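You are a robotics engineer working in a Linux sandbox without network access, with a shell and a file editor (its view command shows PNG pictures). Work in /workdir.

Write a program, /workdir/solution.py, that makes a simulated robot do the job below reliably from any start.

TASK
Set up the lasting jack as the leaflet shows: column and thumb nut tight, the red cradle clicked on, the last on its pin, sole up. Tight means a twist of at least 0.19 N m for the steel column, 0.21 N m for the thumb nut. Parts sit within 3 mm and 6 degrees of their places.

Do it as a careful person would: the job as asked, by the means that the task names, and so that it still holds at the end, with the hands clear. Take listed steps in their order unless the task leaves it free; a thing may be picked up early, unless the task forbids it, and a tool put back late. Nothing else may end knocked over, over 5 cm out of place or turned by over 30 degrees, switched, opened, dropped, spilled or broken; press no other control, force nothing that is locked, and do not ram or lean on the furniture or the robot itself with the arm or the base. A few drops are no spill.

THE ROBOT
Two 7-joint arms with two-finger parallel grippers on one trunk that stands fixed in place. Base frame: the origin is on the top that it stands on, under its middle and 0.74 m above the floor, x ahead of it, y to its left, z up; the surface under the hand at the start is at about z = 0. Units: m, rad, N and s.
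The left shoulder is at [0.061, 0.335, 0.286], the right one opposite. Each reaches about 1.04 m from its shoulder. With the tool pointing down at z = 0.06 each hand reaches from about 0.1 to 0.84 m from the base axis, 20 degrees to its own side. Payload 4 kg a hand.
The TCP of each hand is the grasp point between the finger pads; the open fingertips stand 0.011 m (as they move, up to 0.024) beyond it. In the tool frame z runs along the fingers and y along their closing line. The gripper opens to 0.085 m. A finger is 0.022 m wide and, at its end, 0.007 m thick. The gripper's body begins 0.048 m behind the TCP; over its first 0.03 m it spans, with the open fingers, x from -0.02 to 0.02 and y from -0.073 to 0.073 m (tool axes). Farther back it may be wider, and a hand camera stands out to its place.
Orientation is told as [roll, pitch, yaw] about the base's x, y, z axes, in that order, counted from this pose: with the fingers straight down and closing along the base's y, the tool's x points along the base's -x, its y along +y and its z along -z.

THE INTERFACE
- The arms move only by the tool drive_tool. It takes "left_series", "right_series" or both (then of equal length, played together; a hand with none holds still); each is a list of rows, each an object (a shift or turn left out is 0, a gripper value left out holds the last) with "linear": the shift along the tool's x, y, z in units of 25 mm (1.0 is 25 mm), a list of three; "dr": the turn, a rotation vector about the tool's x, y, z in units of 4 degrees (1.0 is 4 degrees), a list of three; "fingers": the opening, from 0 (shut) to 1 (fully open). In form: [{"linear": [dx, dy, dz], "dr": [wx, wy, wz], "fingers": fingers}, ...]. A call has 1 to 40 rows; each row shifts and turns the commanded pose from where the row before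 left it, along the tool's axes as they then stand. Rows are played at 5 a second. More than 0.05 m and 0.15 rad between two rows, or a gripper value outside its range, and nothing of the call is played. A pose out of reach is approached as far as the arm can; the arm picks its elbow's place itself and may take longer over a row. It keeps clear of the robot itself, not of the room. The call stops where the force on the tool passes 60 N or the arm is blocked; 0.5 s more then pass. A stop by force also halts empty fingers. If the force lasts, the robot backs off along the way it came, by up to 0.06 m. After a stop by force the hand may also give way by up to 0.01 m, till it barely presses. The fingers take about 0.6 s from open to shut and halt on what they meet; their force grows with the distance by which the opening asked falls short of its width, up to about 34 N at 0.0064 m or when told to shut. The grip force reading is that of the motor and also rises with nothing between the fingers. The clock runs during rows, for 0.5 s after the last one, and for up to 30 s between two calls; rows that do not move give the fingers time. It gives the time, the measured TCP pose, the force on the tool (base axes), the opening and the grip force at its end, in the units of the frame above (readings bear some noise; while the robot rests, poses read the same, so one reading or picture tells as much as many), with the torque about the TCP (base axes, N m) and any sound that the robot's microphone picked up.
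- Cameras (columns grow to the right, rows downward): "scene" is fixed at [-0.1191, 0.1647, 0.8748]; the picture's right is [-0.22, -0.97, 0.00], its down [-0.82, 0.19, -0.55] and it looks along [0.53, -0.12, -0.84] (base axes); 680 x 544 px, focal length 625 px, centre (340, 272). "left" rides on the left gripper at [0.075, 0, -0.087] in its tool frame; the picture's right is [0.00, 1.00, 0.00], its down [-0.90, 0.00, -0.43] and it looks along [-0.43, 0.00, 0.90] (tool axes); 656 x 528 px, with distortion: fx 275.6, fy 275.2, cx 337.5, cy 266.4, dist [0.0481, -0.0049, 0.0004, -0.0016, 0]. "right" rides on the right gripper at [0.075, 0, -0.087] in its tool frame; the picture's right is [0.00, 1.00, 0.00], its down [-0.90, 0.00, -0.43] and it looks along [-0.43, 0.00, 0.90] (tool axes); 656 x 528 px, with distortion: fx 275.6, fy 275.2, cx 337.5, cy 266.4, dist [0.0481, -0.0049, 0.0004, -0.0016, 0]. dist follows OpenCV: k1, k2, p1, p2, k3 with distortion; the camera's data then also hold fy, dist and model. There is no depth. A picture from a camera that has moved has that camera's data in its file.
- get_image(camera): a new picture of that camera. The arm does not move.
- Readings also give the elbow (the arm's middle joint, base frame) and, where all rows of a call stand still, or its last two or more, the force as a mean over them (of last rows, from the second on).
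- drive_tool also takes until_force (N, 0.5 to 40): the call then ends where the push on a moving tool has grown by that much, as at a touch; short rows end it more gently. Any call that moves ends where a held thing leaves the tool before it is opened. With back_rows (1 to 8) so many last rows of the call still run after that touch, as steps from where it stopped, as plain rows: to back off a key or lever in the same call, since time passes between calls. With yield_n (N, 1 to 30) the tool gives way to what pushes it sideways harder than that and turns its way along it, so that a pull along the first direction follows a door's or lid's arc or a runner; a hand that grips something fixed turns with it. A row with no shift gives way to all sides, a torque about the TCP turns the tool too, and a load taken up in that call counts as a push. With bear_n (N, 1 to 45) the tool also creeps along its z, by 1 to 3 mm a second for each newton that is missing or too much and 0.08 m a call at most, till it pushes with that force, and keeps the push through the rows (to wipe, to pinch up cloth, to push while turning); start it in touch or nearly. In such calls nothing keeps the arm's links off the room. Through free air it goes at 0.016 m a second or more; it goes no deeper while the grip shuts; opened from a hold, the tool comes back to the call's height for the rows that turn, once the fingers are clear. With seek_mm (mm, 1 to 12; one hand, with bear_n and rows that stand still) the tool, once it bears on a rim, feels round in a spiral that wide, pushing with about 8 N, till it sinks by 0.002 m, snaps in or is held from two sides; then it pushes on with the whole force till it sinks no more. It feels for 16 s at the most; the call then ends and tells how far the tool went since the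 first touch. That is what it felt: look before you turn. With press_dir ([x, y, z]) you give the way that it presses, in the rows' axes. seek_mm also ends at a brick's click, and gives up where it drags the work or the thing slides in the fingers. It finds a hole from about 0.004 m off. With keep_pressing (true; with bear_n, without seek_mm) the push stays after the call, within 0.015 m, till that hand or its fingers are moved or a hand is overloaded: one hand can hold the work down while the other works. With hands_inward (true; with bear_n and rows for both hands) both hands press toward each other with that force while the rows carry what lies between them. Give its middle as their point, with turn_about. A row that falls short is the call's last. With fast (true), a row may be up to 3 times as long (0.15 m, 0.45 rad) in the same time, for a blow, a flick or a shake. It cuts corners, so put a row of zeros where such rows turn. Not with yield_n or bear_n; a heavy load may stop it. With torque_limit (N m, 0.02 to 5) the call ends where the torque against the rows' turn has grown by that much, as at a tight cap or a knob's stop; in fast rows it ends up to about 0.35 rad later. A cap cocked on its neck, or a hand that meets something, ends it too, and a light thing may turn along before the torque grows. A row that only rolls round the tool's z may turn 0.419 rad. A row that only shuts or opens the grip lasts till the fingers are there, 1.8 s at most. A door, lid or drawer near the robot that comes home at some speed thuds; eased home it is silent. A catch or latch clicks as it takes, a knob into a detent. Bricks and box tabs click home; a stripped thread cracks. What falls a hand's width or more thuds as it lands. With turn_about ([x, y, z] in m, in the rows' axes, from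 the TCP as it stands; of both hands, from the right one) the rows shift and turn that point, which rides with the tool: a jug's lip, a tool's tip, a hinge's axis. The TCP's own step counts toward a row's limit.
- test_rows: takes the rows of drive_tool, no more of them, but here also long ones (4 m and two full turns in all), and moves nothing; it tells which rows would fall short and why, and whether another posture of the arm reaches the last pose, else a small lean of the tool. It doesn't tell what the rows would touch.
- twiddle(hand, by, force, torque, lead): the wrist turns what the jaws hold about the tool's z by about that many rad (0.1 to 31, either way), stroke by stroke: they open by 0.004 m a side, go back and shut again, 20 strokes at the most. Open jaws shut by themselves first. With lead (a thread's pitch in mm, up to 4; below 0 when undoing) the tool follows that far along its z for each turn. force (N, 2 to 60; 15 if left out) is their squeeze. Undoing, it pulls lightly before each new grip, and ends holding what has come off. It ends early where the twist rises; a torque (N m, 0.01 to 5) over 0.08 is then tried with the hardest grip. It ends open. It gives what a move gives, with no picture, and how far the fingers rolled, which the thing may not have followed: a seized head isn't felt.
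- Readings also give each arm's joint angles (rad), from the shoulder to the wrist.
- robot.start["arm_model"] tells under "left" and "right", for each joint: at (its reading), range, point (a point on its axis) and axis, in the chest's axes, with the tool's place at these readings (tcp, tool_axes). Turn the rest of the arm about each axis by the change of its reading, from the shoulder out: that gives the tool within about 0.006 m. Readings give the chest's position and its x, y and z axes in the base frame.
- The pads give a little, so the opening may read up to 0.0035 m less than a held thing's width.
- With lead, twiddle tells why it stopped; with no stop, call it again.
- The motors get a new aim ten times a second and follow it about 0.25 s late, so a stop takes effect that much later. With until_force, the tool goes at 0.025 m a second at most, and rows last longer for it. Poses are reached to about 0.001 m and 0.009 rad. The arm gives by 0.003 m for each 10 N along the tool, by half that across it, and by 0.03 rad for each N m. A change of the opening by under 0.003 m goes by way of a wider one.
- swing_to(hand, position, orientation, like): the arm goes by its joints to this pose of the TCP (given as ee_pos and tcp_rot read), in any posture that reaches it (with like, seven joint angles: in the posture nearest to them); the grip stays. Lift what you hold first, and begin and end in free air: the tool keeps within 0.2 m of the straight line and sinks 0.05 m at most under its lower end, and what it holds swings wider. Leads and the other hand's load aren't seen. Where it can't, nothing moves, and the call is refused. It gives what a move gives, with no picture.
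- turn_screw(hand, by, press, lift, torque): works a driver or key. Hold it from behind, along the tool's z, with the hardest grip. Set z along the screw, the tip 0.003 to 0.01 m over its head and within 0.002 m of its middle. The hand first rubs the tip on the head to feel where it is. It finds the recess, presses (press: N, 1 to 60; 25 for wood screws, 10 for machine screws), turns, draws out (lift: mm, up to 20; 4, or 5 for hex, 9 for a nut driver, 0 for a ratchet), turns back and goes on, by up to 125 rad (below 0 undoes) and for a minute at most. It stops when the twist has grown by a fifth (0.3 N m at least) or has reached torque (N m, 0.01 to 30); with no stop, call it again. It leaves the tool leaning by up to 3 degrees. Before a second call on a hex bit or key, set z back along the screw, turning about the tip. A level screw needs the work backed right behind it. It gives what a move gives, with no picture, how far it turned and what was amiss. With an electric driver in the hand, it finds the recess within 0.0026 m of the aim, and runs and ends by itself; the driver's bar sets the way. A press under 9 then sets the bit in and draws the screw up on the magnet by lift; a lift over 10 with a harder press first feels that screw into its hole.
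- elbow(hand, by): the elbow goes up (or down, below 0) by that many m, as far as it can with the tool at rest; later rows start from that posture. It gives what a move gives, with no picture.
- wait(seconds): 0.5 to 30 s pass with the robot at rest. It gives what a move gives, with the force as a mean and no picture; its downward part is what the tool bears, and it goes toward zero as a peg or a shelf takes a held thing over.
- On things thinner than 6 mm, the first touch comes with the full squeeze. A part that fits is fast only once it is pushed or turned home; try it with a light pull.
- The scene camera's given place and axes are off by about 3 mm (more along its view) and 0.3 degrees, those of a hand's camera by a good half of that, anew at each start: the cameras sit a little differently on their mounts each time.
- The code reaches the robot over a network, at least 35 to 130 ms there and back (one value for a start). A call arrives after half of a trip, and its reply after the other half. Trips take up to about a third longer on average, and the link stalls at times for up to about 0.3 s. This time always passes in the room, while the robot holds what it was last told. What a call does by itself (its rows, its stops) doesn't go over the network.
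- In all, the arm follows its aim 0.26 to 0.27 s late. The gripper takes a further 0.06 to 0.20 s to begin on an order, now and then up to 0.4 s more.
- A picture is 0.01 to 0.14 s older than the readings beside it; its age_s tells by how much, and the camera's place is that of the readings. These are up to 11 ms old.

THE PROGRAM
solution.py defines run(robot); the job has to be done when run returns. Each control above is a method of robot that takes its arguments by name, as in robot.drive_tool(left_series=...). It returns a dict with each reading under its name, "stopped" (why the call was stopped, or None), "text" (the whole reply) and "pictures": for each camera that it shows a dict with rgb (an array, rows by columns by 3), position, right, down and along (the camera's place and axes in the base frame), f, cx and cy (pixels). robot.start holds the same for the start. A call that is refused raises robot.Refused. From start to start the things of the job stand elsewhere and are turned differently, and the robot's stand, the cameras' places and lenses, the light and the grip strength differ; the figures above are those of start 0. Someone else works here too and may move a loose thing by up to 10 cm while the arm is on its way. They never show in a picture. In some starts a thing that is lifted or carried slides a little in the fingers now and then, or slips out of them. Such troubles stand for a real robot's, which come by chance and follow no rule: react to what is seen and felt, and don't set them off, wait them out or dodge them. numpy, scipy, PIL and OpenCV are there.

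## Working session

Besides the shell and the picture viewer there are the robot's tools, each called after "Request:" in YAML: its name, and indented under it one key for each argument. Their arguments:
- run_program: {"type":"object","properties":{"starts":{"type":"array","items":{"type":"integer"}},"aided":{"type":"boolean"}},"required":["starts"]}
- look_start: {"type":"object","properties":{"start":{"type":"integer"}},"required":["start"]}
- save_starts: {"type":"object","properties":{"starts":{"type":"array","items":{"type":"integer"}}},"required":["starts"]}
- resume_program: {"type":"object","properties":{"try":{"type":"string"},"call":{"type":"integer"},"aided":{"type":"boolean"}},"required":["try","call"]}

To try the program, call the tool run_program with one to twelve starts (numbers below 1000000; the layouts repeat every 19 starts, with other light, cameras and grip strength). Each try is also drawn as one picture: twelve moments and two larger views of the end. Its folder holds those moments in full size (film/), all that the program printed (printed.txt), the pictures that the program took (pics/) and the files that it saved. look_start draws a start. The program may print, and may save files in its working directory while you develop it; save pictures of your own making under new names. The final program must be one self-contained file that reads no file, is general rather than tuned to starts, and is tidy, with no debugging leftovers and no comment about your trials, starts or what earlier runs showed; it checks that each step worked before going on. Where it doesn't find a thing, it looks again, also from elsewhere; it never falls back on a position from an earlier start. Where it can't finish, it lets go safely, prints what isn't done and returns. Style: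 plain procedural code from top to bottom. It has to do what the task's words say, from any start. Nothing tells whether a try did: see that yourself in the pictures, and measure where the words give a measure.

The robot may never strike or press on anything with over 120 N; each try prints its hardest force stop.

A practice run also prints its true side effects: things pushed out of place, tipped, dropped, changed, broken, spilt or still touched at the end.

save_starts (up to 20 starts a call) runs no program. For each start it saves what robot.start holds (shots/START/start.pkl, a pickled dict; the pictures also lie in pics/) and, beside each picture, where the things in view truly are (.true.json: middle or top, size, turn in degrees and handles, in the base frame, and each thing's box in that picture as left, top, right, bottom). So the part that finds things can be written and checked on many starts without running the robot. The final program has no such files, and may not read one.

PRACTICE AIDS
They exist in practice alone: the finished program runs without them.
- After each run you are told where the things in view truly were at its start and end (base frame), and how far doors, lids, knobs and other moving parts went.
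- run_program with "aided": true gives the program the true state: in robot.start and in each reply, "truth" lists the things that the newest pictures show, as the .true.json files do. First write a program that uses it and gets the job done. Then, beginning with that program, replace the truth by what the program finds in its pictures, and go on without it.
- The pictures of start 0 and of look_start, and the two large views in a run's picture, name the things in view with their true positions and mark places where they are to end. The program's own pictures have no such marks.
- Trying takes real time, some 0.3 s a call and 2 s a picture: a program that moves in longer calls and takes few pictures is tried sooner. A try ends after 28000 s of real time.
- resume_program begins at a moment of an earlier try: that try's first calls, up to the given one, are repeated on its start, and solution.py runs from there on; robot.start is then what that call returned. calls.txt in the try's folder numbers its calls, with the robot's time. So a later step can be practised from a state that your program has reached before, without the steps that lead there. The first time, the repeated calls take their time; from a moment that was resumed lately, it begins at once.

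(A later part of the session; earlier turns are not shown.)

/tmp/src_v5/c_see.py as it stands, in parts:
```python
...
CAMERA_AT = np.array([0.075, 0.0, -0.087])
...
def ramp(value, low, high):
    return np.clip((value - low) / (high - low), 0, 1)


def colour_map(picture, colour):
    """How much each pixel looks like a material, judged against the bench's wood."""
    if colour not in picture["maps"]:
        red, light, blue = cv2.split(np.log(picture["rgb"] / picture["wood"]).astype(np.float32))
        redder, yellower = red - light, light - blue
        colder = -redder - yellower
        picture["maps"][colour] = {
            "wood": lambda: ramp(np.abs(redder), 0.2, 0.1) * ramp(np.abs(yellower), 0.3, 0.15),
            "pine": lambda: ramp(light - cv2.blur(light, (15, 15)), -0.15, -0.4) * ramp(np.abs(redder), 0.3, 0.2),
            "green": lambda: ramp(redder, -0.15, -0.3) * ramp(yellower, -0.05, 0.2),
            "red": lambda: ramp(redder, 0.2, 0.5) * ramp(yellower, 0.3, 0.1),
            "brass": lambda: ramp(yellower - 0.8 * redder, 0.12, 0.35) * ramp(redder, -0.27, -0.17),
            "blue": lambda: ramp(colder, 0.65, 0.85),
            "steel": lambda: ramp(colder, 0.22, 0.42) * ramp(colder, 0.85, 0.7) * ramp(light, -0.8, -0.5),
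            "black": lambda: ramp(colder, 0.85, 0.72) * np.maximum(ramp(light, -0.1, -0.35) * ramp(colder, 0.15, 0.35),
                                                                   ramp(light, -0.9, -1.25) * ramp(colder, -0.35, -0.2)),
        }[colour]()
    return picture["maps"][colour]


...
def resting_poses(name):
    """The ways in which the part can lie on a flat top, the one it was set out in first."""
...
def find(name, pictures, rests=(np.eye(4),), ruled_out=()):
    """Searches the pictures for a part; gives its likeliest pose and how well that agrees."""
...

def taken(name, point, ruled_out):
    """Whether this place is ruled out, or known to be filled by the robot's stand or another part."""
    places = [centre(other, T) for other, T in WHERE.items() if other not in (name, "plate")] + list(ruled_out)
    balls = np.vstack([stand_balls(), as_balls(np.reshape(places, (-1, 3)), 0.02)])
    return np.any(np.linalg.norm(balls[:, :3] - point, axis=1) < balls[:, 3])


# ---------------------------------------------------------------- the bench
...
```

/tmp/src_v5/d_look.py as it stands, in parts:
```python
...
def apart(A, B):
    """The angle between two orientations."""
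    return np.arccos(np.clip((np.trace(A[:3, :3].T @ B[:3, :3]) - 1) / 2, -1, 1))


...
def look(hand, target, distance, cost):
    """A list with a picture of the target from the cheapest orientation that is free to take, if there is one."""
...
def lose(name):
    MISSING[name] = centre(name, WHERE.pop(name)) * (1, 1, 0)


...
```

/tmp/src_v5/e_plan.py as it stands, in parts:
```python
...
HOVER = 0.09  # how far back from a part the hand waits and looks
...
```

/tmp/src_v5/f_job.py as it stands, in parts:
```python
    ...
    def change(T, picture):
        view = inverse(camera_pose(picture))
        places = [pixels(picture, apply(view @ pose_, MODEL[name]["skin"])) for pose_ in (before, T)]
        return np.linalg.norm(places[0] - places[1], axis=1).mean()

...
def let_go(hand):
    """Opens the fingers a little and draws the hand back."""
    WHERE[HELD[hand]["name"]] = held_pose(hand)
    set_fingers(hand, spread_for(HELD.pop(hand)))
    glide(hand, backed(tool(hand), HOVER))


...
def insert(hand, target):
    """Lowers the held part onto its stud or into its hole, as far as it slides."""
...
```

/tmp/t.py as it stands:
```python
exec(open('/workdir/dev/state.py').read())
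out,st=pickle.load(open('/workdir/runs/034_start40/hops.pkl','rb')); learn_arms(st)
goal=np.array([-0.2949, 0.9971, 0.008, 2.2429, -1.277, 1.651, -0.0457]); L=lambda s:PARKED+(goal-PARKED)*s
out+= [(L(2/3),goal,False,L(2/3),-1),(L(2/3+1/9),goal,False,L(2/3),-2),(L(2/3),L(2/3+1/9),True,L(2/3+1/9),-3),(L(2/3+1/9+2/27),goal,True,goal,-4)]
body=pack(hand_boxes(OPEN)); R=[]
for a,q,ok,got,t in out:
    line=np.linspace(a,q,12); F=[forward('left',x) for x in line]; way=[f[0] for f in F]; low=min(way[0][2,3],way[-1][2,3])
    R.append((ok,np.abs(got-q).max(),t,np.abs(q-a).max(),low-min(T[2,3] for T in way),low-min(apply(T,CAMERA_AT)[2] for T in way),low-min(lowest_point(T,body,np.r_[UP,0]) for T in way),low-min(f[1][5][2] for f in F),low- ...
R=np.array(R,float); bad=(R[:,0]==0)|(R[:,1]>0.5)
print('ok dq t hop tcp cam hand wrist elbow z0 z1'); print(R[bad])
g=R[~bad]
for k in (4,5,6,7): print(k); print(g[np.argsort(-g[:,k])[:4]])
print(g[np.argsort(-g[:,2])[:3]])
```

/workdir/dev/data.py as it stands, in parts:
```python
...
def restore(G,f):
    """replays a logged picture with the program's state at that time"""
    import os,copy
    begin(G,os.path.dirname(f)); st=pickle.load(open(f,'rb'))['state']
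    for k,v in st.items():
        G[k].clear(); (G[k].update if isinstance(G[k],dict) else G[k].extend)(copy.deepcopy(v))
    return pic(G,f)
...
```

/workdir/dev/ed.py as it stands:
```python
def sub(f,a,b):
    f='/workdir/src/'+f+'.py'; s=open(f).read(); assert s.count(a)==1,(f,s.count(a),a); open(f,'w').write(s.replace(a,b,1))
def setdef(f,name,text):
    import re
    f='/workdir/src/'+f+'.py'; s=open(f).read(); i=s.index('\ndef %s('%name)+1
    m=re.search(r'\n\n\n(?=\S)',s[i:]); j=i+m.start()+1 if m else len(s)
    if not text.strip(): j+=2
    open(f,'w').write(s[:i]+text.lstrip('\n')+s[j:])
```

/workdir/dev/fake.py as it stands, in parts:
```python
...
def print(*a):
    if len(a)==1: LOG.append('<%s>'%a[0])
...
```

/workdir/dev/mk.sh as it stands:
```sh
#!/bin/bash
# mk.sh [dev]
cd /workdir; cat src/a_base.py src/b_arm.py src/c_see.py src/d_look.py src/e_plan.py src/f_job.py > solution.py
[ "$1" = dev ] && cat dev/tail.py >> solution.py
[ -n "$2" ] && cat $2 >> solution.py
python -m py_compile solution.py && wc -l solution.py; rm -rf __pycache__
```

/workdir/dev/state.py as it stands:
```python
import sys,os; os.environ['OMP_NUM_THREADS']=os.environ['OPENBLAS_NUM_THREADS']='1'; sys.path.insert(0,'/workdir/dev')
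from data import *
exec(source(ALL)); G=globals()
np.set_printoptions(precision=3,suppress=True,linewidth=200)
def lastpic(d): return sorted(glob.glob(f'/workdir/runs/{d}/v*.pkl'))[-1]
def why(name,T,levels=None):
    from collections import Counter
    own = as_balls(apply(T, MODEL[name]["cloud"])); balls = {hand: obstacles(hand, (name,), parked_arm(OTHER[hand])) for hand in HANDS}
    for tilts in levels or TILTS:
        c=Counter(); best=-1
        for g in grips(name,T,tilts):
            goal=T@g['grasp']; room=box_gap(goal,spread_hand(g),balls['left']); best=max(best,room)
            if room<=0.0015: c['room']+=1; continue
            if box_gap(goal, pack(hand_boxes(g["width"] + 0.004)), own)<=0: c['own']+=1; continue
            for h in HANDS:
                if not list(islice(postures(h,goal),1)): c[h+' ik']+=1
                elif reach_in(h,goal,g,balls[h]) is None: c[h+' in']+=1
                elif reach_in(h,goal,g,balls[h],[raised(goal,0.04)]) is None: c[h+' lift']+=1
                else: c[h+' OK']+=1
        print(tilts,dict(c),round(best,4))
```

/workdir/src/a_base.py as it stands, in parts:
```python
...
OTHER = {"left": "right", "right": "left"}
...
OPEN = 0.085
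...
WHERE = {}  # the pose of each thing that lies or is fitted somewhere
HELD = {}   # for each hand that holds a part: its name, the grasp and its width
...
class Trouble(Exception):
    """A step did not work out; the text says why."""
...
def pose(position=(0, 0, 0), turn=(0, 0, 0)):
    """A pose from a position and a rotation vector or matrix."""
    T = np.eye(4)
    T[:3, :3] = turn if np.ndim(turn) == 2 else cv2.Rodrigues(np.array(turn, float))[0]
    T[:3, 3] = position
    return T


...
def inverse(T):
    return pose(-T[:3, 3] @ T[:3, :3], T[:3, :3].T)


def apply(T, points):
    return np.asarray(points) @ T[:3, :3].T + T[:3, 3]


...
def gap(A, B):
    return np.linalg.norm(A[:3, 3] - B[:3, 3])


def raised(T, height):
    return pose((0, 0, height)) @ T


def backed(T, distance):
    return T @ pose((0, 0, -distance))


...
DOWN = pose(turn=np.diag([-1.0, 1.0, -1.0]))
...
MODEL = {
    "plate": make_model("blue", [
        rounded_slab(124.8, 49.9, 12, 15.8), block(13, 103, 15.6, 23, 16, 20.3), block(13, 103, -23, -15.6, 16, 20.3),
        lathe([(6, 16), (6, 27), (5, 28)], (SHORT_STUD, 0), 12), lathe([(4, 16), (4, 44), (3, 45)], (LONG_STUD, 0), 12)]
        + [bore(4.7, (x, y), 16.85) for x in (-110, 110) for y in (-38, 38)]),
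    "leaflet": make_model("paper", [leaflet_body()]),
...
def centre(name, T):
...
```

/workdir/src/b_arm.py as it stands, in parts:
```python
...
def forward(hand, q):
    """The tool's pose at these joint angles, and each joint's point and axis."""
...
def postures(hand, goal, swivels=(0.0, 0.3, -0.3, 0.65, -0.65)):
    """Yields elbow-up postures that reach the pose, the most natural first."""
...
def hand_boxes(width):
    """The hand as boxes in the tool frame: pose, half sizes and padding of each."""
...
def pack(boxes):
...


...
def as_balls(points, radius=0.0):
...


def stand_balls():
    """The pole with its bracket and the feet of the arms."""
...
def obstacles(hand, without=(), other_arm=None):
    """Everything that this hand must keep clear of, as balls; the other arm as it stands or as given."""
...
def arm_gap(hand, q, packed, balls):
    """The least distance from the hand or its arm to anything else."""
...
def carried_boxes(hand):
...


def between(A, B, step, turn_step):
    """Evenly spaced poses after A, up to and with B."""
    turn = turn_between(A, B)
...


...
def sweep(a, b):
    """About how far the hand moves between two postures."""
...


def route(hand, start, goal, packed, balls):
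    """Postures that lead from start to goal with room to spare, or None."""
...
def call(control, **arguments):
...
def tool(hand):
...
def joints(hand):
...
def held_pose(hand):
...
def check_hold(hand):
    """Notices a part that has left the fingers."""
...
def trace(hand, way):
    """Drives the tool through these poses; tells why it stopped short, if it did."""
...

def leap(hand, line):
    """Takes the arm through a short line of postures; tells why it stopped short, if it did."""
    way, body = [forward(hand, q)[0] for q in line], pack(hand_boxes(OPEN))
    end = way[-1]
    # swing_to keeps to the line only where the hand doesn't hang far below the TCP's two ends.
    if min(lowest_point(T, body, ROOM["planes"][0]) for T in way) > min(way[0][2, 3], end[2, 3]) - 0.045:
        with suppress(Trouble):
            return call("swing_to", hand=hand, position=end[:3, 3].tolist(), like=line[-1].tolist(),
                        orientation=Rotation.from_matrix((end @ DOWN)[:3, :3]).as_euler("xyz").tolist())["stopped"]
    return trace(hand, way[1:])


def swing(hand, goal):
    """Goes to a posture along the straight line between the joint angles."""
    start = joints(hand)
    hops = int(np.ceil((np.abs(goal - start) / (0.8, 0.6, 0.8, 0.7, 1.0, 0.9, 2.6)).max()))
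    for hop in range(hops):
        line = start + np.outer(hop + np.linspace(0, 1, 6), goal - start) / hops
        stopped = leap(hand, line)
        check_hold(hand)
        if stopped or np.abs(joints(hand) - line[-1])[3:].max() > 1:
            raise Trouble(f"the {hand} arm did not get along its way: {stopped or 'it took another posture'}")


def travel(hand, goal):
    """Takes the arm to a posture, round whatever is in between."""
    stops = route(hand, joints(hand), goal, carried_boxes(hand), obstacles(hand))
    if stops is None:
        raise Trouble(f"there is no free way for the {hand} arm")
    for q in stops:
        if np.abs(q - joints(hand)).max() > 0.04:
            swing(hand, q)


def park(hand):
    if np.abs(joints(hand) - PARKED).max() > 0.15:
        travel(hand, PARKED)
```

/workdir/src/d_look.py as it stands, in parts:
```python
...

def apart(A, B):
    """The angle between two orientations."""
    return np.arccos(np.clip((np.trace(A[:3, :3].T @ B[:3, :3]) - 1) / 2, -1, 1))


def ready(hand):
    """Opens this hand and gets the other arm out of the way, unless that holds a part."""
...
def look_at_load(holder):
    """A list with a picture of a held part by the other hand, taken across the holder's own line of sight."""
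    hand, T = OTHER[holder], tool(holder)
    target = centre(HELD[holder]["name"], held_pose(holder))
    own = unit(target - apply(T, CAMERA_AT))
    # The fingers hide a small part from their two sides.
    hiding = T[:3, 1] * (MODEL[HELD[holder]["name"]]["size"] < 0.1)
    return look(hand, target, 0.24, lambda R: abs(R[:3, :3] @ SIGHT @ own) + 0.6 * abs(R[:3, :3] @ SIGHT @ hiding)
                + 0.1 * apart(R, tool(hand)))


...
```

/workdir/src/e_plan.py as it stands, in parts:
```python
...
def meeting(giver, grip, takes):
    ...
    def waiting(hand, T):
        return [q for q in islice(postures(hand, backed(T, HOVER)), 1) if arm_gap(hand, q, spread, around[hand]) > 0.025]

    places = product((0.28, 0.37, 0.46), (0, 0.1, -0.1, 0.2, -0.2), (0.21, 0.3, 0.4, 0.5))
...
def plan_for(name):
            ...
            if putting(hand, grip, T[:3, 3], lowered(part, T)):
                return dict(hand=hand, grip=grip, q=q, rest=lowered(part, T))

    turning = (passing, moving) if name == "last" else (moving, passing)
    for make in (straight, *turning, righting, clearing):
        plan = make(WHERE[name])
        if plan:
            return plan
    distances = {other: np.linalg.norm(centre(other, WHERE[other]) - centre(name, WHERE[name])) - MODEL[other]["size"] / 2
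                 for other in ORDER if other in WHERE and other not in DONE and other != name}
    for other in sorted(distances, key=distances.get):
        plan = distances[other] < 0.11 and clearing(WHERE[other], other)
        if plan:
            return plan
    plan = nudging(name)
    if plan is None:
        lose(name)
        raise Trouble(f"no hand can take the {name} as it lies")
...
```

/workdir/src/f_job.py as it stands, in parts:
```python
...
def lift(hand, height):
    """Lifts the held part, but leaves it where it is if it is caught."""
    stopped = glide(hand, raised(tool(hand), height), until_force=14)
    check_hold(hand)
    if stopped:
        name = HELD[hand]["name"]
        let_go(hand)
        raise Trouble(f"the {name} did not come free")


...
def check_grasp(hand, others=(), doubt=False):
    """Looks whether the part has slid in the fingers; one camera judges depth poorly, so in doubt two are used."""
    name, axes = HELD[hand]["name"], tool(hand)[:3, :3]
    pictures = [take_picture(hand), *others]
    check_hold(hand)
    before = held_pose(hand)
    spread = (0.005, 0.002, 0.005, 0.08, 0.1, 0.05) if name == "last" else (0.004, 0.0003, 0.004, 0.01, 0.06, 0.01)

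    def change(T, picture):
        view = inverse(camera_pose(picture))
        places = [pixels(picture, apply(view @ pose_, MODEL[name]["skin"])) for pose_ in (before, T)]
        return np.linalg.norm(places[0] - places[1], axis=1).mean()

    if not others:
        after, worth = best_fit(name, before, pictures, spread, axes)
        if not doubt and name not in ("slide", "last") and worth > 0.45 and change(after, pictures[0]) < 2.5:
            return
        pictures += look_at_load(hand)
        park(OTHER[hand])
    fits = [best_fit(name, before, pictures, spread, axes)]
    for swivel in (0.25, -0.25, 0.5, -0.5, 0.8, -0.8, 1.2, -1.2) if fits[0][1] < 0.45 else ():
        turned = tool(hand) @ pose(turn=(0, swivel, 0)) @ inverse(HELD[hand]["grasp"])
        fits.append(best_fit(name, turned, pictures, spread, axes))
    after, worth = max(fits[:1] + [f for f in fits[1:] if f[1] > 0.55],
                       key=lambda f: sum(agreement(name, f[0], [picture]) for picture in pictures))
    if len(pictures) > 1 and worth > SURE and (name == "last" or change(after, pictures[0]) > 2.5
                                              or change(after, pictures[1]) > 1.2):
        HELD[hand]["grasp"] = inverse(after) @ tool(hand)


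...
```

```bash
cd /workdir; cat >> /tmp/t.py <<'E'
print()
for k in np.flatnonzero(bad):
    a,q,ok,got,t=out[k]; A,B=forward('left',a)[0],forward('left',q)[0]
    print(k,ok,a,q,got if ok else '', A[:3,3],B[:3,3],*[np.degrees(Rotation.from_matrix((T@DOWN)[:3,:3]).as_euler('xyz')).round() for T in (A,B)])
Q=np.array([o[1] for o in out]); print(np.sort(Q[:,3])[-30:]); print(Q[Q[:,3]>2.1][:, :],R[Q[:,3]>2.1][:,[0,3]].T)
E
python3 /tmp/t.py | sed -n '/^$/,$p' | cut -c1-250
```

```text
105 True [-1.669 -0.967 -0.255  2.311 -1.407  1.374  1.641] [-1.262 -1.162 -0.546  2.313 -1.631  0.818  2.84 ] [-0.674 -0.749 -0.791  2.307 -0.956 -0.042  2.255] [0.412 0.345 0.49 ] [0.444 0.224 0.514] [-47.  63. 141.] [-84. -14.  96.]
109 False [-0.852 -0.965  0.063  2.058 -0.993  1.232  2.421] [-1.335 -0.384 -0.021  1.738 -0.691  1.547  2.914]  [0.301 0.261 0.589] [0.306 0.48  0.511] [-75.   4.  85.] [-41.  -5.  86.]
197 False [-0.684  0.798 -0.511  0.78  -0.969  1.571 -1.665] [-0.851  0.932 -0.749  0.946 -1.162  1.523 -1.097]  [0.688 0.338 0.528] [0.678 0.373 0.555] [ -8. -76. -62.] [117. -69. 173.]
220 False [-0.197  0.565  0.005  1.929 -0.851  1.467 -0.03 ] [-0.295  0.997  0.008  2.243 -1.277  1.651 -0.046]  [0.374 0.157 0.242] [0.373 0.117 0.233] [  42.  -50. -160.] [-126.  -80.   36.]
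221 False [-0.229  0.709  0.006  2.033 -0.993  1.529 -0.036] [-0.295  0.997  0.008  2.243 -1.277  1.651 -0.046]  [0.359 0.134 0.237] [0.373 0.117 0.233] [  49.  -67. -158.] [-126.  -80.   36.]
[2.244 2.248 2.249 2.25  2.268 2.278 2.279 2.28  2.281 2.283 2.31  2.313 2.313 2.32  2.322 2.33  2.343 2.368 2.381 2.382 2.389 2.395 2.397 2.417 2.419 2.422 2.439 2.441 2.45  2.462]
[[-0.931 -0.115  0.212  2.217 -1.384  1.558  0.899]
 [-0.781 -0.267  0.151  2.115 -1.234  1.479  0.258]
 [-1.582 -0.38  -0.334  2.209 -1.209  1.304 -0.412]
 [-1.443 -0.25  -0.358  2.283 -1.415  1.66  -1.713]
 [-1.367 -0.093 -0.517  2.313 -1.39   1.606 -1.326]
 [-1.206 -0.344 -0.269  2.382 -1.341  1.519 -0.813]
 [-1.227 -0.192 -0.425  2.232 -1.4    1.538 -1.003]
 [-1.15  -0.348 -0.453  2.105 -1.288  1.513 -0.989]
 [-1.113 -0.396 -0.215  2.133 -1.038  1.72  -0.373]
 [-1.444  0.398 -0.736  2.462 -2.12   1.256  0.049]
 [-1.611  0.178 -0.59   2.183 -1.551  1.33  -1.136]
 [-1.546  0.013 -0.787  2.145 -1.579  1.513 -1.711]
 [-1.314  0.126 -0.62   2.244 -1.506  1.748 -1.277]
 [-1.574  0.345 -0.655  2.422 -1.719  1.451  0.132]
 [-1.585  0.32  -0.795  2.222 -1.667  1.322  0.604]
 [-1.357 -0.459  0.101  2.343 -1.53   1.302  1.179]
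 [-1.385 -0.349  0.235  2.45  -1.537  1.389  0.872]
 [-1.366 -0.323  0.21   2.417 -1.648  1.458  1.557]
 [-1.504 -0.345  0.163  2.419 -1.844  1.428  1.554]
 [-1.431 -0.219 -0.079  2.322 -1.599  1.48   1.039]
 [-1.548 -0.358 -0.213  2.172 -1.543  1.24   0.895]
 [-1.401 -0.278 -0.105  2.211 -1.498  1.349  0.892]
 [-1.471 -0.3    0.106  2.248 -1.316  1.506  0.833]
 [-1.114 -0.095  0.439  2.142 -1.487  1.202  2.076]
 [-1.374 -0.146  0.143  2.205 -1.213  1.225  1.342]
 [-1.455 -0.093  0.173  2.13  -1.444  1.474  1.476]
 [-1.318 -0.423 -0.108  2.114 -1.005  1.5    0.999]
 [-0.929 -0.485 -0.16   2.279 -1.515  1.423 -0.125]
 [-1.411 -0.805 -0.133  2.118 -1.27   1.5   -0.164]
 [-1.474 -0.966 -0.121  2.439 -1.344  1.576  1.238]
 [-1.62  -0.88  -0.081  2.32  -1.323  1.483  1.689]
 [-1.743 -0.985 -0.24   2.31  -1.415  1.457  1.648]
 [-1.262 -1.162 -0.546  2.313 -1.631  0.818  2.84 ]
 [-0.501 -0.46  -0.315  2.199 -1.201  0.23   2.198]
 [-0.766 -0.915 -0.115  2.154 -0.912  1.042  2.495]
 [-1.196 -0.717 -0.117  2.268 -1.438  1.203  2.887]
 [-1.42  -0.476 -0.032  2.33  -1.778  1.132  2.154]
 [-1.548 -0.626  0.081  2.441 -1.612  1.19   1.41 ]
 [-1.309 -0.698  0.066  2.397 -1.677  1.134  2.185]
 [-2.269 -0.514 -0.511  2.217 -1.278  1.296  0.149]
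 [-2.194 -0.393 -0.512  2.158 -1.207  1.263  0.662]
 [-1.797 -0.399 -0.612  2.141 -1.647  0.749 -1.948]
 [-1.788 -0.313 -0.558  2.278 -1.787  0.904 -2.231]
 [-1.861 -0.263 -0.704  2.249 -1.634  1.035 -2.437]
 [-1.639 -0.505 -0.504  2.381 -2.283  0.361 -1.741]
 [-1.993 -0.334 -0.723  2.184 -2.249  0.83  -2.381]
 [-1.729 -0.334 -0.573  2.389 -2.17   0.909 -2.671]
 [-1.665 -0.247 -0.38   2.368 -2.032  1.121 -2.36 ]
 [-1.637 -0.165 -0.588  2.395 -1.856  1.108 -2.018]
 [-1.205 -0.029 -0.259  2.214 -1.972  1.178  0.047]
 [-1.244 -0.103 -0.558  2.213 -2.099  0.995  0.057]
 [-1.235 -0.068 -0.371  2.205 -1.895  0.736  0.439]
 [-1.436 -0.016 -0.216  2.106 -1.9    0.886 -0.037]
 [-1.156 -0.042 -0.289  2.25  -2.15   0.693  0.242]
 [-1.115 -0.176 -0.292  2.145 -1.893  0.542  0.276]
 [-1.11  -0.389 -0.666  2.129 -1.779  0.797  1.233]
 [-1.035 -0.486 -0.784  2.107 -1.767  0.76   1.943]
 [-1.147 -0.403 -0.546  2.175 -1.489  0.924  2.38 ]
 [-1.003 -0.432 -0.375  2.229 -1.754  0.855  1.627]
 [-0.582 -0.502  0.02   2.281 -1.329  1.022  1.529]
 [-1.    -0.35   0.114  2.28  -1.007  0.261  0.975]
 [-0.847 -0.42   0.107  2.156 -0.769  0.901 -0.252]
 [-0.295  0.997  0.008  2.243 -1.277  1.651 -0.046]
 [-0.295  0.997  0.008  2.243 -1.277  1.651 -0.046]
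 [-0.295  0.997  0.008  2.243 -1.277  1.651 -0.046]] [[1.    1.    1.    1.    1.    1.    1.    1.    1.    1.    1.    1.    1.    1.    1.    1.    1.    1.    1.    1.    1.    1.    1.    1.    1.    1.    1.    1.    1.    1.    1.    1.
  1.    1.    1.    1.    1.    1.    1.    1.    1.    1.    1.    1.    1.    1.    1.    1.    1.    1.    1.    1.    1.    1.    1.    1.    1.    1.    1.    1.    1.    1.    0.    0.
  1.   ]
 [0.433 0.644 0.283 0.69  0.39  0.508 0.193 0.762 0.624 0.832 1.185 0.578 0.435 1.417 0.471 2.003 0.306 0.683 0.195 0.516 0.217 0.145 0.387 1.247 0.726 0.263 0.701 1.094 0.467 1.421 0.459 0.2
  1.199 0.476 0.822 0.466 0.722 0.739 0.766 0.275 0.536 0.4   0.304 0.217 0.655 0.651 0.337 0.272 0.329 0.414 0.2   0.364 0.491 0.279 0.264 0.481 0.711 0.418 0.75  0.416 0.992 0.233 0.432 0.288
  0.192]]
```

```bash
cd /workdir; cat >> /tmp/t.py <<'E'
print('XX'); print(R[(R[:,-1]>-0.08)&(R[:,-2]<R[:,-1])][:,[0,1,2,3,-2,-1]])
E
python3 /tmp/t.py | sed -n '/^XX/,$p' | cut -c1-250
```

```text
XX
[[ 1.     0.021  3.3    0.904 -0.429 -0.061]
 [ 1.     0.016  3.2    0.832 -0.057  0.109]
 [ 1.     0.117  2.4    0.578 -0.083 -0.016]
 [ 1.     0.021  2.     0.435 -0.017  0.149]
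 [ 1.     0.06   4.8    1.417  0.148  0.158]
 [ 1.     0.036  1.6    0.272  0.019  0.129]
 [ 1.     0.045  6.5    2.003 -0.136 -0.076]
 [ 1.     0.039  1.6    0.306 -0.078 -0.043]
 [ 1.     0.054  2.8    0.683 -0.043  0.075]
 [ 1.     0.014  1.3    0.195  0.076  0.216]
 [ 1.     0.068  2.5    0.564 -0.165 -0.066]
 [ 1.     0.005  2.8    0.722 -0.191  0.047]
 [ 1.     0.033  3.1    0.766 -0.005  0.079]
 [ 1.     0.105  2.5    0.651 -0.17   0.067]
 [ 1.     0.038  1.6    0.272 -0.044  0.031]
 [ 1.     0.101  1.9    0.414 -0.087  0.067]
 [ 1.     0.009  2.1    0.465 -0.299  0.002]
 [ 0.     0.568  0.     0.568 -0.241  0.167]
 [ 0.     0.432 -1.     0.432 -0.48   0.102]
 [ 0.     0.432 -2.     0.288 -0.254  0.102]
 [ 1.     0.    -4.     0.192 -0.113  0.102]]
```

```bash
cd /workdir; python3 - <<'E'
import sys; sys.path.insert(0,'/workdir/dev')
from ed import *
setdef('b_arm','leap','''def leap(hand, line):
    """Takes the arm through a short line of postures; tells why it stopped short, if it did."""
    way = [forward(hand, q)[0] for q in line]
    end = way[-1]
    # swing_to may make a detour to a pose in which the tool points level or upward.
    if end[2, 2] < -0.1:
        with suppress(Trouble):
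            return call("swing_to", hand=hand, position=end[:3, 3].tolist(), like=line[-1].tolist(),
                        orientation=Rotation.from_matrix((end @ DOWN)[:3, :3]).as_euler("xyz").tolist())["stopped"]
    return trace(hand, way)
''')
setdef('b_arm','swing','''def swing(hand, goal):
    """Goes to a posture along the straight line between the joint angles; tells whether the arm kept to it."""
    start = joints(hand)
    hops = int(np.ceil((np.abs(goal - start) / (0.8, 0.6, 0.8, 0.7, 1.0, 0.9, 2.6)).max()))
    for hop in range(hops):
        line = start + np.outer(hop + np.arange(1, 6) / 5, goal - start) / hops
        stopped = leap(hand, line)
        check_hold(hand)
        if stopped:
            raise Trouble(f"the {hand} arm was stopped on its way: {stopped}")
        if sweep(joints(hand), line[-1]) > 0.3:
            return False
    return True
''')
setdef('b_arm','travel','''def travel(hand, goal):
    """Takes the arm to a posture, round whatever is in between."""
    end = forward(hand, goal)[0]
    for _ in range(6):
        stops = route(hand, joints(hand), goal, carried_boxes(hand), obstacles(hand))
        if stops is None:
            break
        if (all(np.abs(q - joints(hand)).max() < 0.04 or swing(hand, q) for q in stops)
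                or gap(tool(hand), end) < 0.01 and apart(tool(hand), end) < 0.05):
            return
    raise Trouble(f"there is no free way for the {hand} arm")
''')
sub('d_look','''def apart(A, B):
    """The angle between two orientations."""
    return np.arccos(np.clip((np.trace(A[:3, :3].T @ B[:3, :3]) - 1) / 2, -1, 1))


''','')
sub('a_base','''def raised(T, height):''','''def apart(A, B):
    """The angle between two orientations."""
    return np.arccos(np.clip((np.trace(A[:3, :3].T @ B[:3, :3]) - 1) / 2, -1, 1))


def raised(T, height):''')
sub('f_job','''        let_go(hand)
        raise Trouble(f"the {name} did not come free")''','''        let_go(hand)
        lose(name)
        raise Trouble(f"the {name} did not come free")''')
setdef('c_see','taken','''def taken(name, point, ruled_out):
    """Whether this place is ruled out, or known to be filled by the robot's stand or another thing."""
    balls = np.vstack([stand_balls(), as_balls(np.reshape(ruled_out, (-1, 3)), 0.02)])
    return np.any(np.linalg.norm(balls[:, :3] - point, axis=1) < balls[:, 3] - 0.005) or any(
        np.all(np.abs(apply(inverse(T @ box), point)) < 0.8 * half)
        for other, T in WHERE.items() if other not in (name, "leaflet") for box, half in MODEL[other]["boxes"])
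''')
E
sed -i 's/as_balls(np.reshape(ruled_out, (-1, 3)), 0.02)/as_balls(np.reshape(ruled_out, (-1, 3)), 0.025)/' src/c_see.py
cat > /tmp/t.py <<'E'
exec(open('/workdir/dev/state.py').read())
from collections import Counter
import re
for run in ('030_start46','030_start50'):
    L=open(f'/workdir/runs/{run}/log.txt').read().split('\n'); i=next(k for k,l in enumerate(L) if 'look_at_load 0' in l); v=[l for l in L[:i] if 'PIC' in l][-1].split()[-1]
    p=restore(G,f'/workdir/runs/{run}/{v}.pkl'); holder=list(HELD)[0]; hand=OTHER[holder]; target=centre('nut',held_pose(holder)); print(run,v,holder,target)
    for distance in (0.24,0.3,0.36):
        balls = obstacles(hand); packed = pack(hand_boxes(OPEN)); c=Counter()
        screens = balls[(np.linalg.norm(balls[:, :3] - target, axis=1) > 0.05) & (balls[:, 2] > 0.05)]
        for R in ORIENTATIONS:
            sight = R[:3, :3] @ SIGHT; T = pose(target - distance * sight) @ R @ pose(-CAMERA_AT)
            along = np.clip((target - screens[:, :3]) @ sight, 0, distance)
            if (np.linalg.norm(target - along[:, None] * sight - screens[:, :3], axis=1) - screens[:, 3]).min() < 0.015: c['screen']+=1; continue
            qs=list(postures(hand, T, (0.0, 0.3, -0.3)))
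            c['ik' if not qs else 'ok' if any(arm_gap(hand, q, packed, balls) > 0.03 for q in qs) else 'gap']+=1
        print(distance,c)
E
python3 /tmp/t.py; grep -h "look_at_load" runs/030*/log.txt | cut -c1-17 | sort | uniq -c
```

```text
030_start46 v044 left [0.29  0.012 0.08 ]
0.24 Counter({'screen': 173, 'gap': 23, 'ik': 8})
0.3 Counter({'screen': 173, 'gap': 15, 'ik': 9, 'ok': 7})
0.36 Counter({'screen': 175, 'ik': 15, 'ok': 11, 'gap': 3})
030_start50 v027 right [0.289 0.014 0.081]
0.24 Counter({'screen': 174, 'ik': 21, 'gap': 9})
0.3 Counter({'screen': 174, 'ik': 25, 'gap': 5})
0.36 Counter({'screen': 175, 'ik': 25, 'gap': 4})
      7 < look_at_load 0 
     29 < look_at_load 1 
```

```bash
cd /workdir; python3 - <<'E'
import sys; sys.path.insert(0,'/workdir/dev')
from ed import *
sub('f_job','''    if len(pictures) > 1 and worth > SURE and (name == "last" or change(after, pictures[0]) > 2.5
                                              or change(after, pictures[1]) > 1.2):
        HELD''','''    if len(pictures) == 1:
        slid = worth > 0.5 and change(after, pictures[0]) > 2.5
    else:
        slid = worth > SURE and (name == "last" or change(after, pictures[0]) > 2.5 or change(after, pictures[1]) > 1.2)
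    if slid:
        HELD''')
sub('d_look','''    return look(hand, target, 0.24, lambda R: abs(R[:3, :3] @ SIGHT @ own) + 0.6 * abs(R[:3, :3] @ SIGHT @ hiding)
                + 0.1 * apart(R, tool(hand)))
''','''
    def cost(R):
        return abs(R[:3, :3] @ SIGHT @ own) + 0.6 * abs(R[:3, :3] @ SIGHT @ hiding) + 0.1 * apart(R, tool(hand))

    return look(hand, target, 0.24, cost) or look(hand, target, 0.31, cost)
''')
E
cat > /tmp/t.py <<'E'
exec(open('/workdir/dev/state.py').read())
P=[restore(G,f'/workdir/runs/030_start50/v{k:03d}.pkl') for k in (50,51)]
for k in (1,2):
    T,w=find('nut',P[:k],resting_poses('nut')); print(T[:3,3],T[2,2],w)
E
python3 /tmp/t.py; cat dev/falls.py | head -40; awk 'length>120{print FILENAME": "FNR}' src/*.py
```

```text
[0.299 0.059 0.033] 0.6856333726337538 0.684827875298351
[0.295 0.054 0.044] -1.0 0.6410117276526526
exec(open('/workdir/dev/state.py').read())
from scipy.spatial import cKDTree
for d in sorted(sum((glob.glob(f'/workdir/runs/{a}_start*') for a in sys.argv[1:]),[])):
    L=open(d+'/log.txt').read().split('\n'); pend=None; lastp=None
    for i,l in enumerate(L):
        m=re.search(r' p\[(\S+) (\S+) (\S+)\]',l)
        if m and l.startswith('   #'): lastp=np.array(m.groups(),float)
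        m=re.search(r'!! fit TROUBLE the (\w+) slipped',l)
        if m: pend=(m.group(1),lastp,L[i-1].split()[1])
        if pend and l.startswith('< search '+pend[0]):
            v=[x for x in L[i:] if 'PIC v' in x]
            n=pend[0]; out=''
            if v:
                restore(G,d+'/'+v[0].split()[-1]+'.pkl')
                if n in WHERE:
                    U=WHERE[n]; t=cKDTree(apply(U,MODEL[n]['cloud'])); D={o:t.query(apply(T,MODEL[o]['cloud']))[0].min() for o,T in WHERE.items() if o!=n}
                    S=stand_balls(); D['stand']=(t.query(S[:,:3])[0]-S[:,3]).min(); o=min(D,key=D.get); out='%s %.0f'%(o,D[o]*1000)
            print(d[-11:],n,'in',pend[2],'hand',pend[1].round(),l.split(n)[1][:48],out); pend=None
    m=re.search(r'leaflet \[(\S+) (\S+) \S+\] tilt \S+ yaw (\S+)','\n'.join(L))
src/c_see.py: 126
src/e_plan.py: 174
src/e_plan.py: 323
```

```bash
cd /workdir; python3 - <<'E'
import sys; sys.path.insert(0,'/workdir/dev')
from ed import *
sub('e_plan','''        return [q for q in islice(postures(hand, backed(T, HOVER)), 1) if arm_gap(hand, q, spread, around[hand]) > 0.025]''','''        return [q for q in islice(postures(hand, backed(T, HOVER)), 1)
                if arm_gap(hand, q, spread, around[hand]) > 0.025]''')
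sub('e_plan','''    distances = {other: np.linalg.norm(centre(other, WHERE[other]) - centre(name, WHERE[name])) - MODEL[other]["size"] / 2
''','''    middle = centre(name, WHERE[name])
    distances = {other: np.linalg.norm(centre(other, WHERE[other]) - middle) - MODEL[other]["size"] / 2
''')
sub('c_see','''            "black": lambda: ramp(colder, 0.85, 0.72) * np.maximum(ramp(light, -0.1, -0.35) * ramp(colder, 0.15, 0.35),
                                                                   ramp(light, -0.9, -1.25) * ramp(colder, -0.35, -0.2)),''','''            "black": lambda: ramp(colder, 0.85, 0.72) * np.maximum(
                ramp(light, -0.1, -0.35) * ramp(colder, 0.15, 0.35),
                ramp(light, -0.9, -1.25) * ramp(colder, -0.35, -0.2)),''')
E
awk 'length>120{print FILENAME": "FNR}' src/*.py; dev/mk.sh dev
```

```text
2242 solution.py
```

Request:
run_program:
  starts: [57,58,59,60,61,62,63,64,65,66,67,68]
  aided: true

```text
start 57: the program ran to its end; ended at 890 s after 427 calls; force stops 0; side effects: none; picture: runs/035_start57/film.png
truly, at the start (base frame, m): brass pin middle [0.626, 0.162, 0.026], turned -67.0 degrees; toe slide middle [0.116, 0.174, 0.057], turned -100.0 degrees; black spacer middle [0.183, 0.194, 0.005], turned -64.0 degrees; green last middle [0.545, 0.282, 0.033], turned -95.0 degrees; steel column middle [0.538, -0.014, 0.038], turned 78.0 degrees; thumb nut middle [0.118, -0.022, 0.009], turned 37.0 degrees; toe cradle middle [0.322, 0.214, 0.011], turned 18.0 degrees; leaflet middle [0.413, -0.276, 0.133], turned -170.0 degrees; pin holder middle [0.68, -0.03, 0.008], turned -175.0 degrees
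truly, at the end (base frame, m): brass pin middle [0.525, 0.06, 0.097], turned -82.0 degrees; toe slide middle [0.394, 0.06, 0.073], turned -180.0 degrees; black spacer middle [0.363, 0.06, 0.03], turned -49.0 degrees; green last middle [0.483, 0.06, 0.132], turned -90.0 degrees; steel column middle [0.525, 0.06, 0.054], turned 85.0 degrees; thumb nut middle [0.362, 0.06, 0.044], turned 16.0 degrees; toe cradle middle [0.429, 0.06, 0.131], turned 0.0 degrees
Setback: the fingers closed to 0 mm, which is not the nut.
The jack is set up.

start 58: the program ran to its end; ended at 975 s after 468 calls; force stops 0; side effects: none; picture: runs/035_start58/film.png
truly, at the start (base frame, m): brass pin middle [0.301, 0.191, 0.026], turned -93.0 degrees; toe slide middle [0.391, -0.225, 0.057], turned 69.0 degrees; black spacer middle [0.198, -0.083, 0.005], turned 63.0 degrees; green last middle [0.158, 0.096, 0.033], turned 138.0 degrees; steel column middle [0.15, 0.294, 0.038], turned 25.0 degrees; thumb nut middle [0.409, -0.021, 0.009], turned -84.0 degrees; toe cradle middle [0.251, -0.186, 0.011], turned 144.0 degrees; pin holder middle [0.38, 0.23, 0.008], turned -85.0 degrees; leaflet middle [0.619, -0.025, 0.133], turned -94.0 degrees
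truly, at the end (base frame, m): brass pin middle [0.29, 0.075, 0.097], turned -92.0 degrees; toe slide middle [0.29, -0.056, 0.073], turned -90.0 degrees; black spacer middle [0.289, -0.088, 0.03], turned 18.0 degrees; green last middle [0.291, 0.033, 0.132], turned 0.0 degrees; steel column middle [0.29, 0.075, 0.054], turned 42.0 degrees; thumb nut middle [0.29, -0.088, 0.044], turned -103.0 degrees; toe cradle middle [0.29, -0.021, 0.131], turned 90.0 degrees
Setback: the fingers closed to 0 mm, which is not the cradle.
The jack is set up.

start 59: the program ran to its end; ended at 2702 s after 1162 calls; force stops 0; side effects: none; picture: runs/035_start59/film.png
truly, at the start (base frame, m): brass pin middle [0.334, 0.075, 0.026], turned -16.0 degrees; toe slide middle [0.343, -0.265, 0.057], turned 62.0 degrees; black spacer middle [0.339, -0.088, 0.005], turned 170.0 degrees; green last middle [0.161, 0.256, 0.033], turned -178.0 degrees; steel column middle [0.307, 0.193, 0.038], turned -177.0 degrees; thumb nut middle [0.023, -0.214, 0.009], turned 28.0 degrees; toe cradle middle [0.118, -0.128, 0.011], turned -110.0 degrees; leaflet middle [0.518, 0.069, 0.133], turned -82.0 degrees; pin holder middle [0.33, 0.28, 0.008], turned -85.0 degrees
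truly, at the end (base frame, m): brass pin middle [0.24, 0.125, 0.097], turned -2.0 degrees; toe slide middle [0.24, -0.006, 0.073], turned -90.0 degrees; black spacer middle [0.239, -0.038, 0.03], turned 165.0 degrees; green last middle [0.24, 0.083, 0.132], turned -1.0 degrees; steel column middle [0.24, 0.125, 0.054], turned -169.0 degrees; thumb nut middle [0.24, -0.038, 0.044], turned -2.0 degrees; toe cradle middle [0.24, 0.029, 0.131], turned 90.0 degrees
Setback: the spacer slipped out of the fingers.
Setback: the spacer did not lie as expected.
Setback: no hand can take the spacer as it lies.
Setback: the fingers closed to 0 mm, which is not the spacer.
Setback: the spacer did not lie as expected.
Setback: the spacer did not lie as expected.
Setback: the fingers closed to 0 mm, which is not the spacer.
Setback: the fingers closed to 0 mm, which is not the nut.
Setback: the cradle slipped out of the fingers.
Setback: the cradle did not lie as expected.
Setback: the cradle did not lie as expected.
Setback: the cradle did not lie as expected.
Setback: the cradle is not seen at its place.
Setback: the cradle is not fast yet.
Setback: the cradle is not fast yet.
Setback: the cradle is not seen at its place.
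Setback: the cradle is not seen at its place.
Setback: the cradle is not seen at its place.
The jack is set up.

start 60: the program ran to its end; ended at 922 s after 449 calls; force stops 0; side effects: none; picture: runs/035_start60/film.png
truly, at the start (base frame, m): brass pin middle [0.376, 0.313, 0.026], turned 63.0 degrees; toe slide middle [0.22, -0.21, 0.057], turned -23.0 degrees; black spacer middle [0.426, -0.335, 0.005], turned -105.0 degrees; green last middle [0.252, 0.272, 0.033], turned 157.0 degrees; steel column middle [0.378, 0.059, 0.038], turned -141.0 degrees; thumb nut middle [0.373, -0.062, 0.009], turned 156.0 degrees; toe cradle middle [0.373, -0.145, 0.011], turned 171.0 degrees; leaflet middle [0.586, 0.032, 0.133], turned -89.0 degrees; pin holder middle [0.38, 0.23, 0.008], turned -85.0 degrees
truly, at the end (base frame, m): brass pin middle [0.29, 0.075, 0.097], turned 17.0 degrees; toe slide middle [0.29, -0.056, 0.073], turned -90.0 degrees; black spacer middle [0.29, -0.087, 0.03], turned -61.0 degrees; green last middle [0.29, 0.033, 0.132], turned 0.0 degrees; steel column middle [0.29, 0.075, 0.054], turned -122.0 degrees; thumb nut middle [0.29, -0.088, 0.044], turned 73.0 degrees; toe cradle middle [0.29, -0.021, 0.131], turned -90.0 degrees
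Setback: the fingers closed to 0 mm, which is not the spacer.
The jack is set up.

start 61: the program ran to its end; ended at 921 s after 419 calls; force stops 0; side effects: none; picture: runs/035_start61/film.png
truly, at the start (base frame, m): brass pin middle [0.078, 0.082, 0.026], turned 119.0 degrees; toe slide middle [0.269, -0.095, 0.057], turned 0.0 degrees; black spacer middle [0.359, -0.276, 0.005], turned -64.0 degrees; green last middle [0.264, 0.462, 0.033], turned 0.0 degrees; steel column middle [0.264, 0.2, 0.038], turned 78.0 degrees; thumb nut middle [0.156, 0.045, 0.009], turned -87.0 degrees; toe cradle middle [0.393, -0.15, 0.011], turned 133.0 degrees; leaflet middle [0.561, 0.001, 0.133], turned -93.0 degrees; pin holder middle [0.33, 0.28, 0.008], turned -85.0 degrees
truly, at the end (base frame, m): brass pin middle [0.24, 0.125, 0.097], turned 102.0 degrees; toe slide middle [0.24, -0.006, 0.073], turned -90.0 degrees; black spacer middle [0.239, -0.038, 0.03], turned -49.0 degrees; green last middle [0.241, 0.083, 0.132], turned 0.0 degrees; steel column middle [0.24, 0.125, 0.054], turned 80.0 degrees; thumb nut middle [0.24, -0.038, 0.044], turned -142.0 degrees; toe cradle middle [0.24, 0.029, 0.131], turned 90.0 degrees
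The jack is set up.

start 62: the program ran to its end; ended at 924 s after 440 calls; force stops 0; side effects: none; picture: runs/035_start62/film.png
truly, at the start (base frame, m): brass pin middle [0.177, 0.21, 0.026], turned 99.0 degrees; toe slide middle [0.194, -0.056, 0.057], turned -176.0 degrees; black spacer middle [0.383, -0.18, 0.005], turned 99.0 degrees; green last middle [0.178, 0.326, 0.033], turned 0.0 degrees; steel column middle [0.355, 0.04, 0.038], turned -77.0 degrees; thumb nut middle [0.25, -0.239, 0.009], turned 52.0 degrees; toe cradle middle [0.306, -0.149, 0.011], turned -152.0 degrees; leaflet middle [0.548, -0.039, 0.133], turned -90.0 degrees; pin holder middle [0.33, 0.33, 0.008], turned -85.0 degrees
truly, at the end (base frame, m): brass pin middle [0.24, 0.175, 0.097], turned 84.0 degrees; toe slide middle [0.24, 0.044, 0.073], turned -90.0 degrees; black spacer middle [0.24, 0.012, 0.03], turned 98.0 degrees; green last middle [0.241, 0.133, 0.132], turned 0.0 degrees; steel column middle [0.24, 0.175, 0.054], turned -62.0 degrees; thumb nut middle [0.24, 0.012, 0.044], turned 60.0 degrees; toe cradle middle [0.24, 0.079, 0.131], turned -90.0 degrees
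Setback: the fingers closed to 0 mm, which is not the cradle.
The jack is set up.

start 63: the program ran to its end; ended at 1081 s after 496 calls; force stops 0; side effects: none; picture: runs/035_start63/film.png
truly, at the start (base frame, m): brass pin middle [0.231, 0.12, 0.026], turned 23.0 degrees; toe slide middle [0.36, 0.006, 0.057], turned 78.0 degrees; black spacer middle [0.114, -0.188, 0.005], turned -74.0 degrees; green last middle [0.392, 0.505, 0.033], turned -144.0 degrees; steel column middle [0.375, 0.196, 0.038], turned 147.0 degrees; thumb nut middle [0.2, 0.026, 0.009], turned 148.0 degrees; toe cradle middle [0.294, -0.129, 0.011], turned 109.0 degrees; leaflet middle [0.579, 0.174, 0.133], turned -85.0 degrees; pin holder middle [0.38, 0.33, 0.008], turned -85.0 degrees
truly, at the end (base frame, m): brass pin middle [0.29, 0.175, 0.097], turned 22.0 degrees; toe slide middle [0.29, 0.043, 0.073], turned -90.0 degrees; black spacer middle [0.29, 0.011, 0.03], turned -74.0 degrees; green last middle [0.291, 0.133, 0.132], turned 0.0 degrees; steel column middle [0.29, 0.175, 0.054], turned 151.0 degrees; thumb nut middle [0.29, 0.012, 0.044], turned 109.0 degrees; toe cradle middle [0.29, 0.078, 0.131], turned 91.0 degrees
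Setback: the last did not lie as expected.
Setback: the fingers closed to 65 mm, which is not the last.
The jack is set up.

start 64: the program ran to its end; ended at 911 s after 435 calls; force stops 0; side effects: none; picture: runs/035_start64/film.png
truly, at the start (base frame, m): brass pin middle [0.729, -0.17, 0.026], turned 163.0 degrees; toe slide middle [0.223, 0.012, 0.057], turned 5.0 degrees; black spacer middle [0.199, -0.092, 0.005], turned 57.0 degrees; green last middle [0.608, 0.185, 0.033], turned -84.0 degrees; steel column middle [0.432, 0.196, 0.038], turned -84.0 degrees; thumb nut middle [0.166, 0.198, 0.009], turned 177.0 degrees; toe cradle middle [0.427, -0.116, 0.011], turned -51.0 degrees; leaflet middle [0.471, -0.274, 0.133], turned 175.0 degrees; pin holder middle [0.68, -0.03, 0.008], turned -175.0 degrees
truly, at the end (base frame, m): brass pin middle [0.525, 0.06, 0.097], turned -168.0 degrees; toe slide middle [0.394, 0.06, 0.073], turned 180.0 degrees; black spacer middle [0.361, 0.06, 0.03], turned 60.0 degrees; green last middle [0.483, 0.06, 0.132], turned -90.0 degrees; steel column middle [0.525, 0.06, 0.054], turned -97.0 degrees; thumb nut middle [0.362, 0.06, 0.044], turned 125.0 degrees; toe cradle middle [0.429, 0.06, 0.131], turned 0.0 degrees
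Setback: the fingers closed to 0 mm, which is not the spacer.
The jack is set up.

start 65: the program ran to its end; ended at 866 s after 399 calls; force stops 0; side effects: none; picture: runs/035_start65/film.png
truly, at the start (base frame, m): brass pin middle [0.387, 0.106, 0.026], turned 146.0 degrees; toe slide middle [0.284, -0.163, 0.057], turned 145.0 degrees; black spacer middle [0.342, -0.264, 0.005], turned 25.0 degrees; green last middle [0.507, 0.38, 0.033], turned -22.0 degrees; steel column middle [0.39, 0.217, 0.038], turned -8.0 degrees; thumb nut middle [0.376, -0.179, 0.009], turned -113.0 degrees; toe cradle middle [0.253, -0.061, 0.011], turned -82.0 degrees; leaflet middle [0.594, -0.012, 0.133], turned -72.0 degrees; pin holder middle [0.38, 0.33, 0.008], turned -85.0 degrees
truly, at the end (base frame, m): brass pin middle [0.29, 0.175, 0.097], turned 147.0 degrees; toe slide middle [0.29, 0.044, 0.073], turned -90.0 degrees; black spacer middle [0.291, 0.012, 0.03], turned -4.0 degrees; green last middle [0.291, 0.134, 0.132], turned 0.0 degrees; steel column middle [0.29, 0.175, 0.054], turned -7.0 degrees; thumb nut middle [0.29, 0.012, 0.044], turned -138.0 degrees; toe cradle middle [0.29, 0.078, 0.133], turned -90.0 degrees
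The jack is set up.

start 66: the program ran to its end; ended at 1000 s after 472 calls; force stops 0; side effects: none; picture: runs/035_start66/film.png
truly, at the start (base frame, m): brass pin middle [0.431, 0.16, 0.026], turned 28.0 degrees; toe slide middle [0.45, 0.077, 0.057], turned -158.0 degrees; black spacer middle [0.219, -0.003, 0.005], turned -60.0 degrees; green last middle [0.321, 0.636, 0.033], turned 173.0 degrees; steel column middle [0.365, 0.259, 0.038], turned 51.0 degrees; thumb nut middle [0.383, -0.16, 0.009], turned -161.0 degrees; toe cradle middle [0.162, -0.24, 0.011], turned -92.0 degrees; pin holder middle [0.38, 0.43, 0.008], turned -85.0 degrees; leaflet middle [0.639, 0.198, 0.133], turned -96.0 degrees
truly, at the end (base frame, m): brass pin middle [0.29, 0.275, 0.097], turned 43.0 degrees; toe slide middle [0.29, 0.144, 0.073], turned -91.0 degrees; black spacer middle [0.29, 0.112, 0.03], turned -31.0 degrees; green last middle [0.291, 0.233, 0.132], turned 0.0 degrees; steel column middle [0.29, 0.275, 0.054], turned 53.0 degrees; thumb nut middle [0.29, 0.112, 0.044], turned -172.0 degrees; toe cradle middle [0.29, 0.179, 0.131], turned -90.0 degrees
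Setback: the fingers closed to 0 mm, which is not the spacer.
The jack is set up.

start 67: the program ran to its end; ended at 927 s after 450 calls; force stops 0; side effects: none; picture: runs/035_start67/film.png
truly, at the start (base frame, m): brass pin middle [0.131, 0.258, 0.026], turned 157.0 degrees; toe slide middle [0.302, -0.124, 0.057], turned 129.0 degrees; green last middle [0.291, 0.502, 0.033], turned 7.0 degrees; steel column middle [0.118, 0.133, 0.038], turned -23.0 degrees; thumb nut middle [0.165, -0.099, 0.009], turned 74.0 degrees; toe cradle middle [0.249, -0.234, 0.011], turned -102.0 degrees; leaflet middle [0.526, -0.024, 0.133], turned -90.0 degrees; pin holder middle [0.28, 0.33, 0.008], turned -85.0 degrees
truly, at the end (base frame, m): brass pin middle [0.19, 0.175, 0.097], turned -157.0 degrees; toe slide middle [0.19, 0.044, 0.073], turned -90.0 degrees; black spacer middle [0.191, 0.012, 0.03], turned -25.0 degrees; green last middle [0.19, 0.133, 0.132], turned -1.0 degrees; steel column middle [0.19, 0.175, 0.054], turned -38.0 degrees; thumb nut middle [0.19, 0.012, 0.044], turned 82.0 degrees; toe cradle middle [0.19, 0.079, 0.131], turned -90.0 degrees
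The jack is set up.

start 68: the program ran to its end; ended at 816 s after 383 calls; force stops 0; side effects: none; picture: runs/035_start68/film.png
truly, at the start (base frame, m): brass pin middle [0.387, 0.04, 0.026], turned 156.0 degrees; toe slide middle [0.09, -0.221, 0.057], turned -140.0 degrees; black spacer middle [0.12, 0.022, 0.005], turned -105.0 degrees; green last middle [0.372, 0.476, 0.033], turned 157.0 degrees; steel column middle [0.257, 0.303, 0.038], turned 40.0 degrees; thumb nut middle [0.345, -0.173, 0.009], turned 165.0 degrees; toe cradle middle [0.291, -0.323, 0.011], turned 53.0 degrees; leaflet middle [0.622, 0.19, 0.133], turned -96.0 degrees; pin holder middle [0.38, 0.33, 0.008], turned -85.0 degrees
truly, at the end (base frame, m): brass pin middle [0.29, 0.175, 0.097], turned 158.0 degrees; toe slide middle [0.29, 0.044, 0.073], turned -90.0 degrees; black spacer middle [0.29, 0.013, 0.03], turned 165.0 degrees; green last middle [0.291, 0.133, 0.132], turned 0.0 degrees; steel column middle [0.29, 0.175, 0.054], turned 25.0 degrees; thumb nut middle [0.29, 0.012, 0.044], turned -173.0 degrees; toe cradle middle [0.29, 0.079, 0.131], turned 90.0 degrees
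The jack is set up.
```

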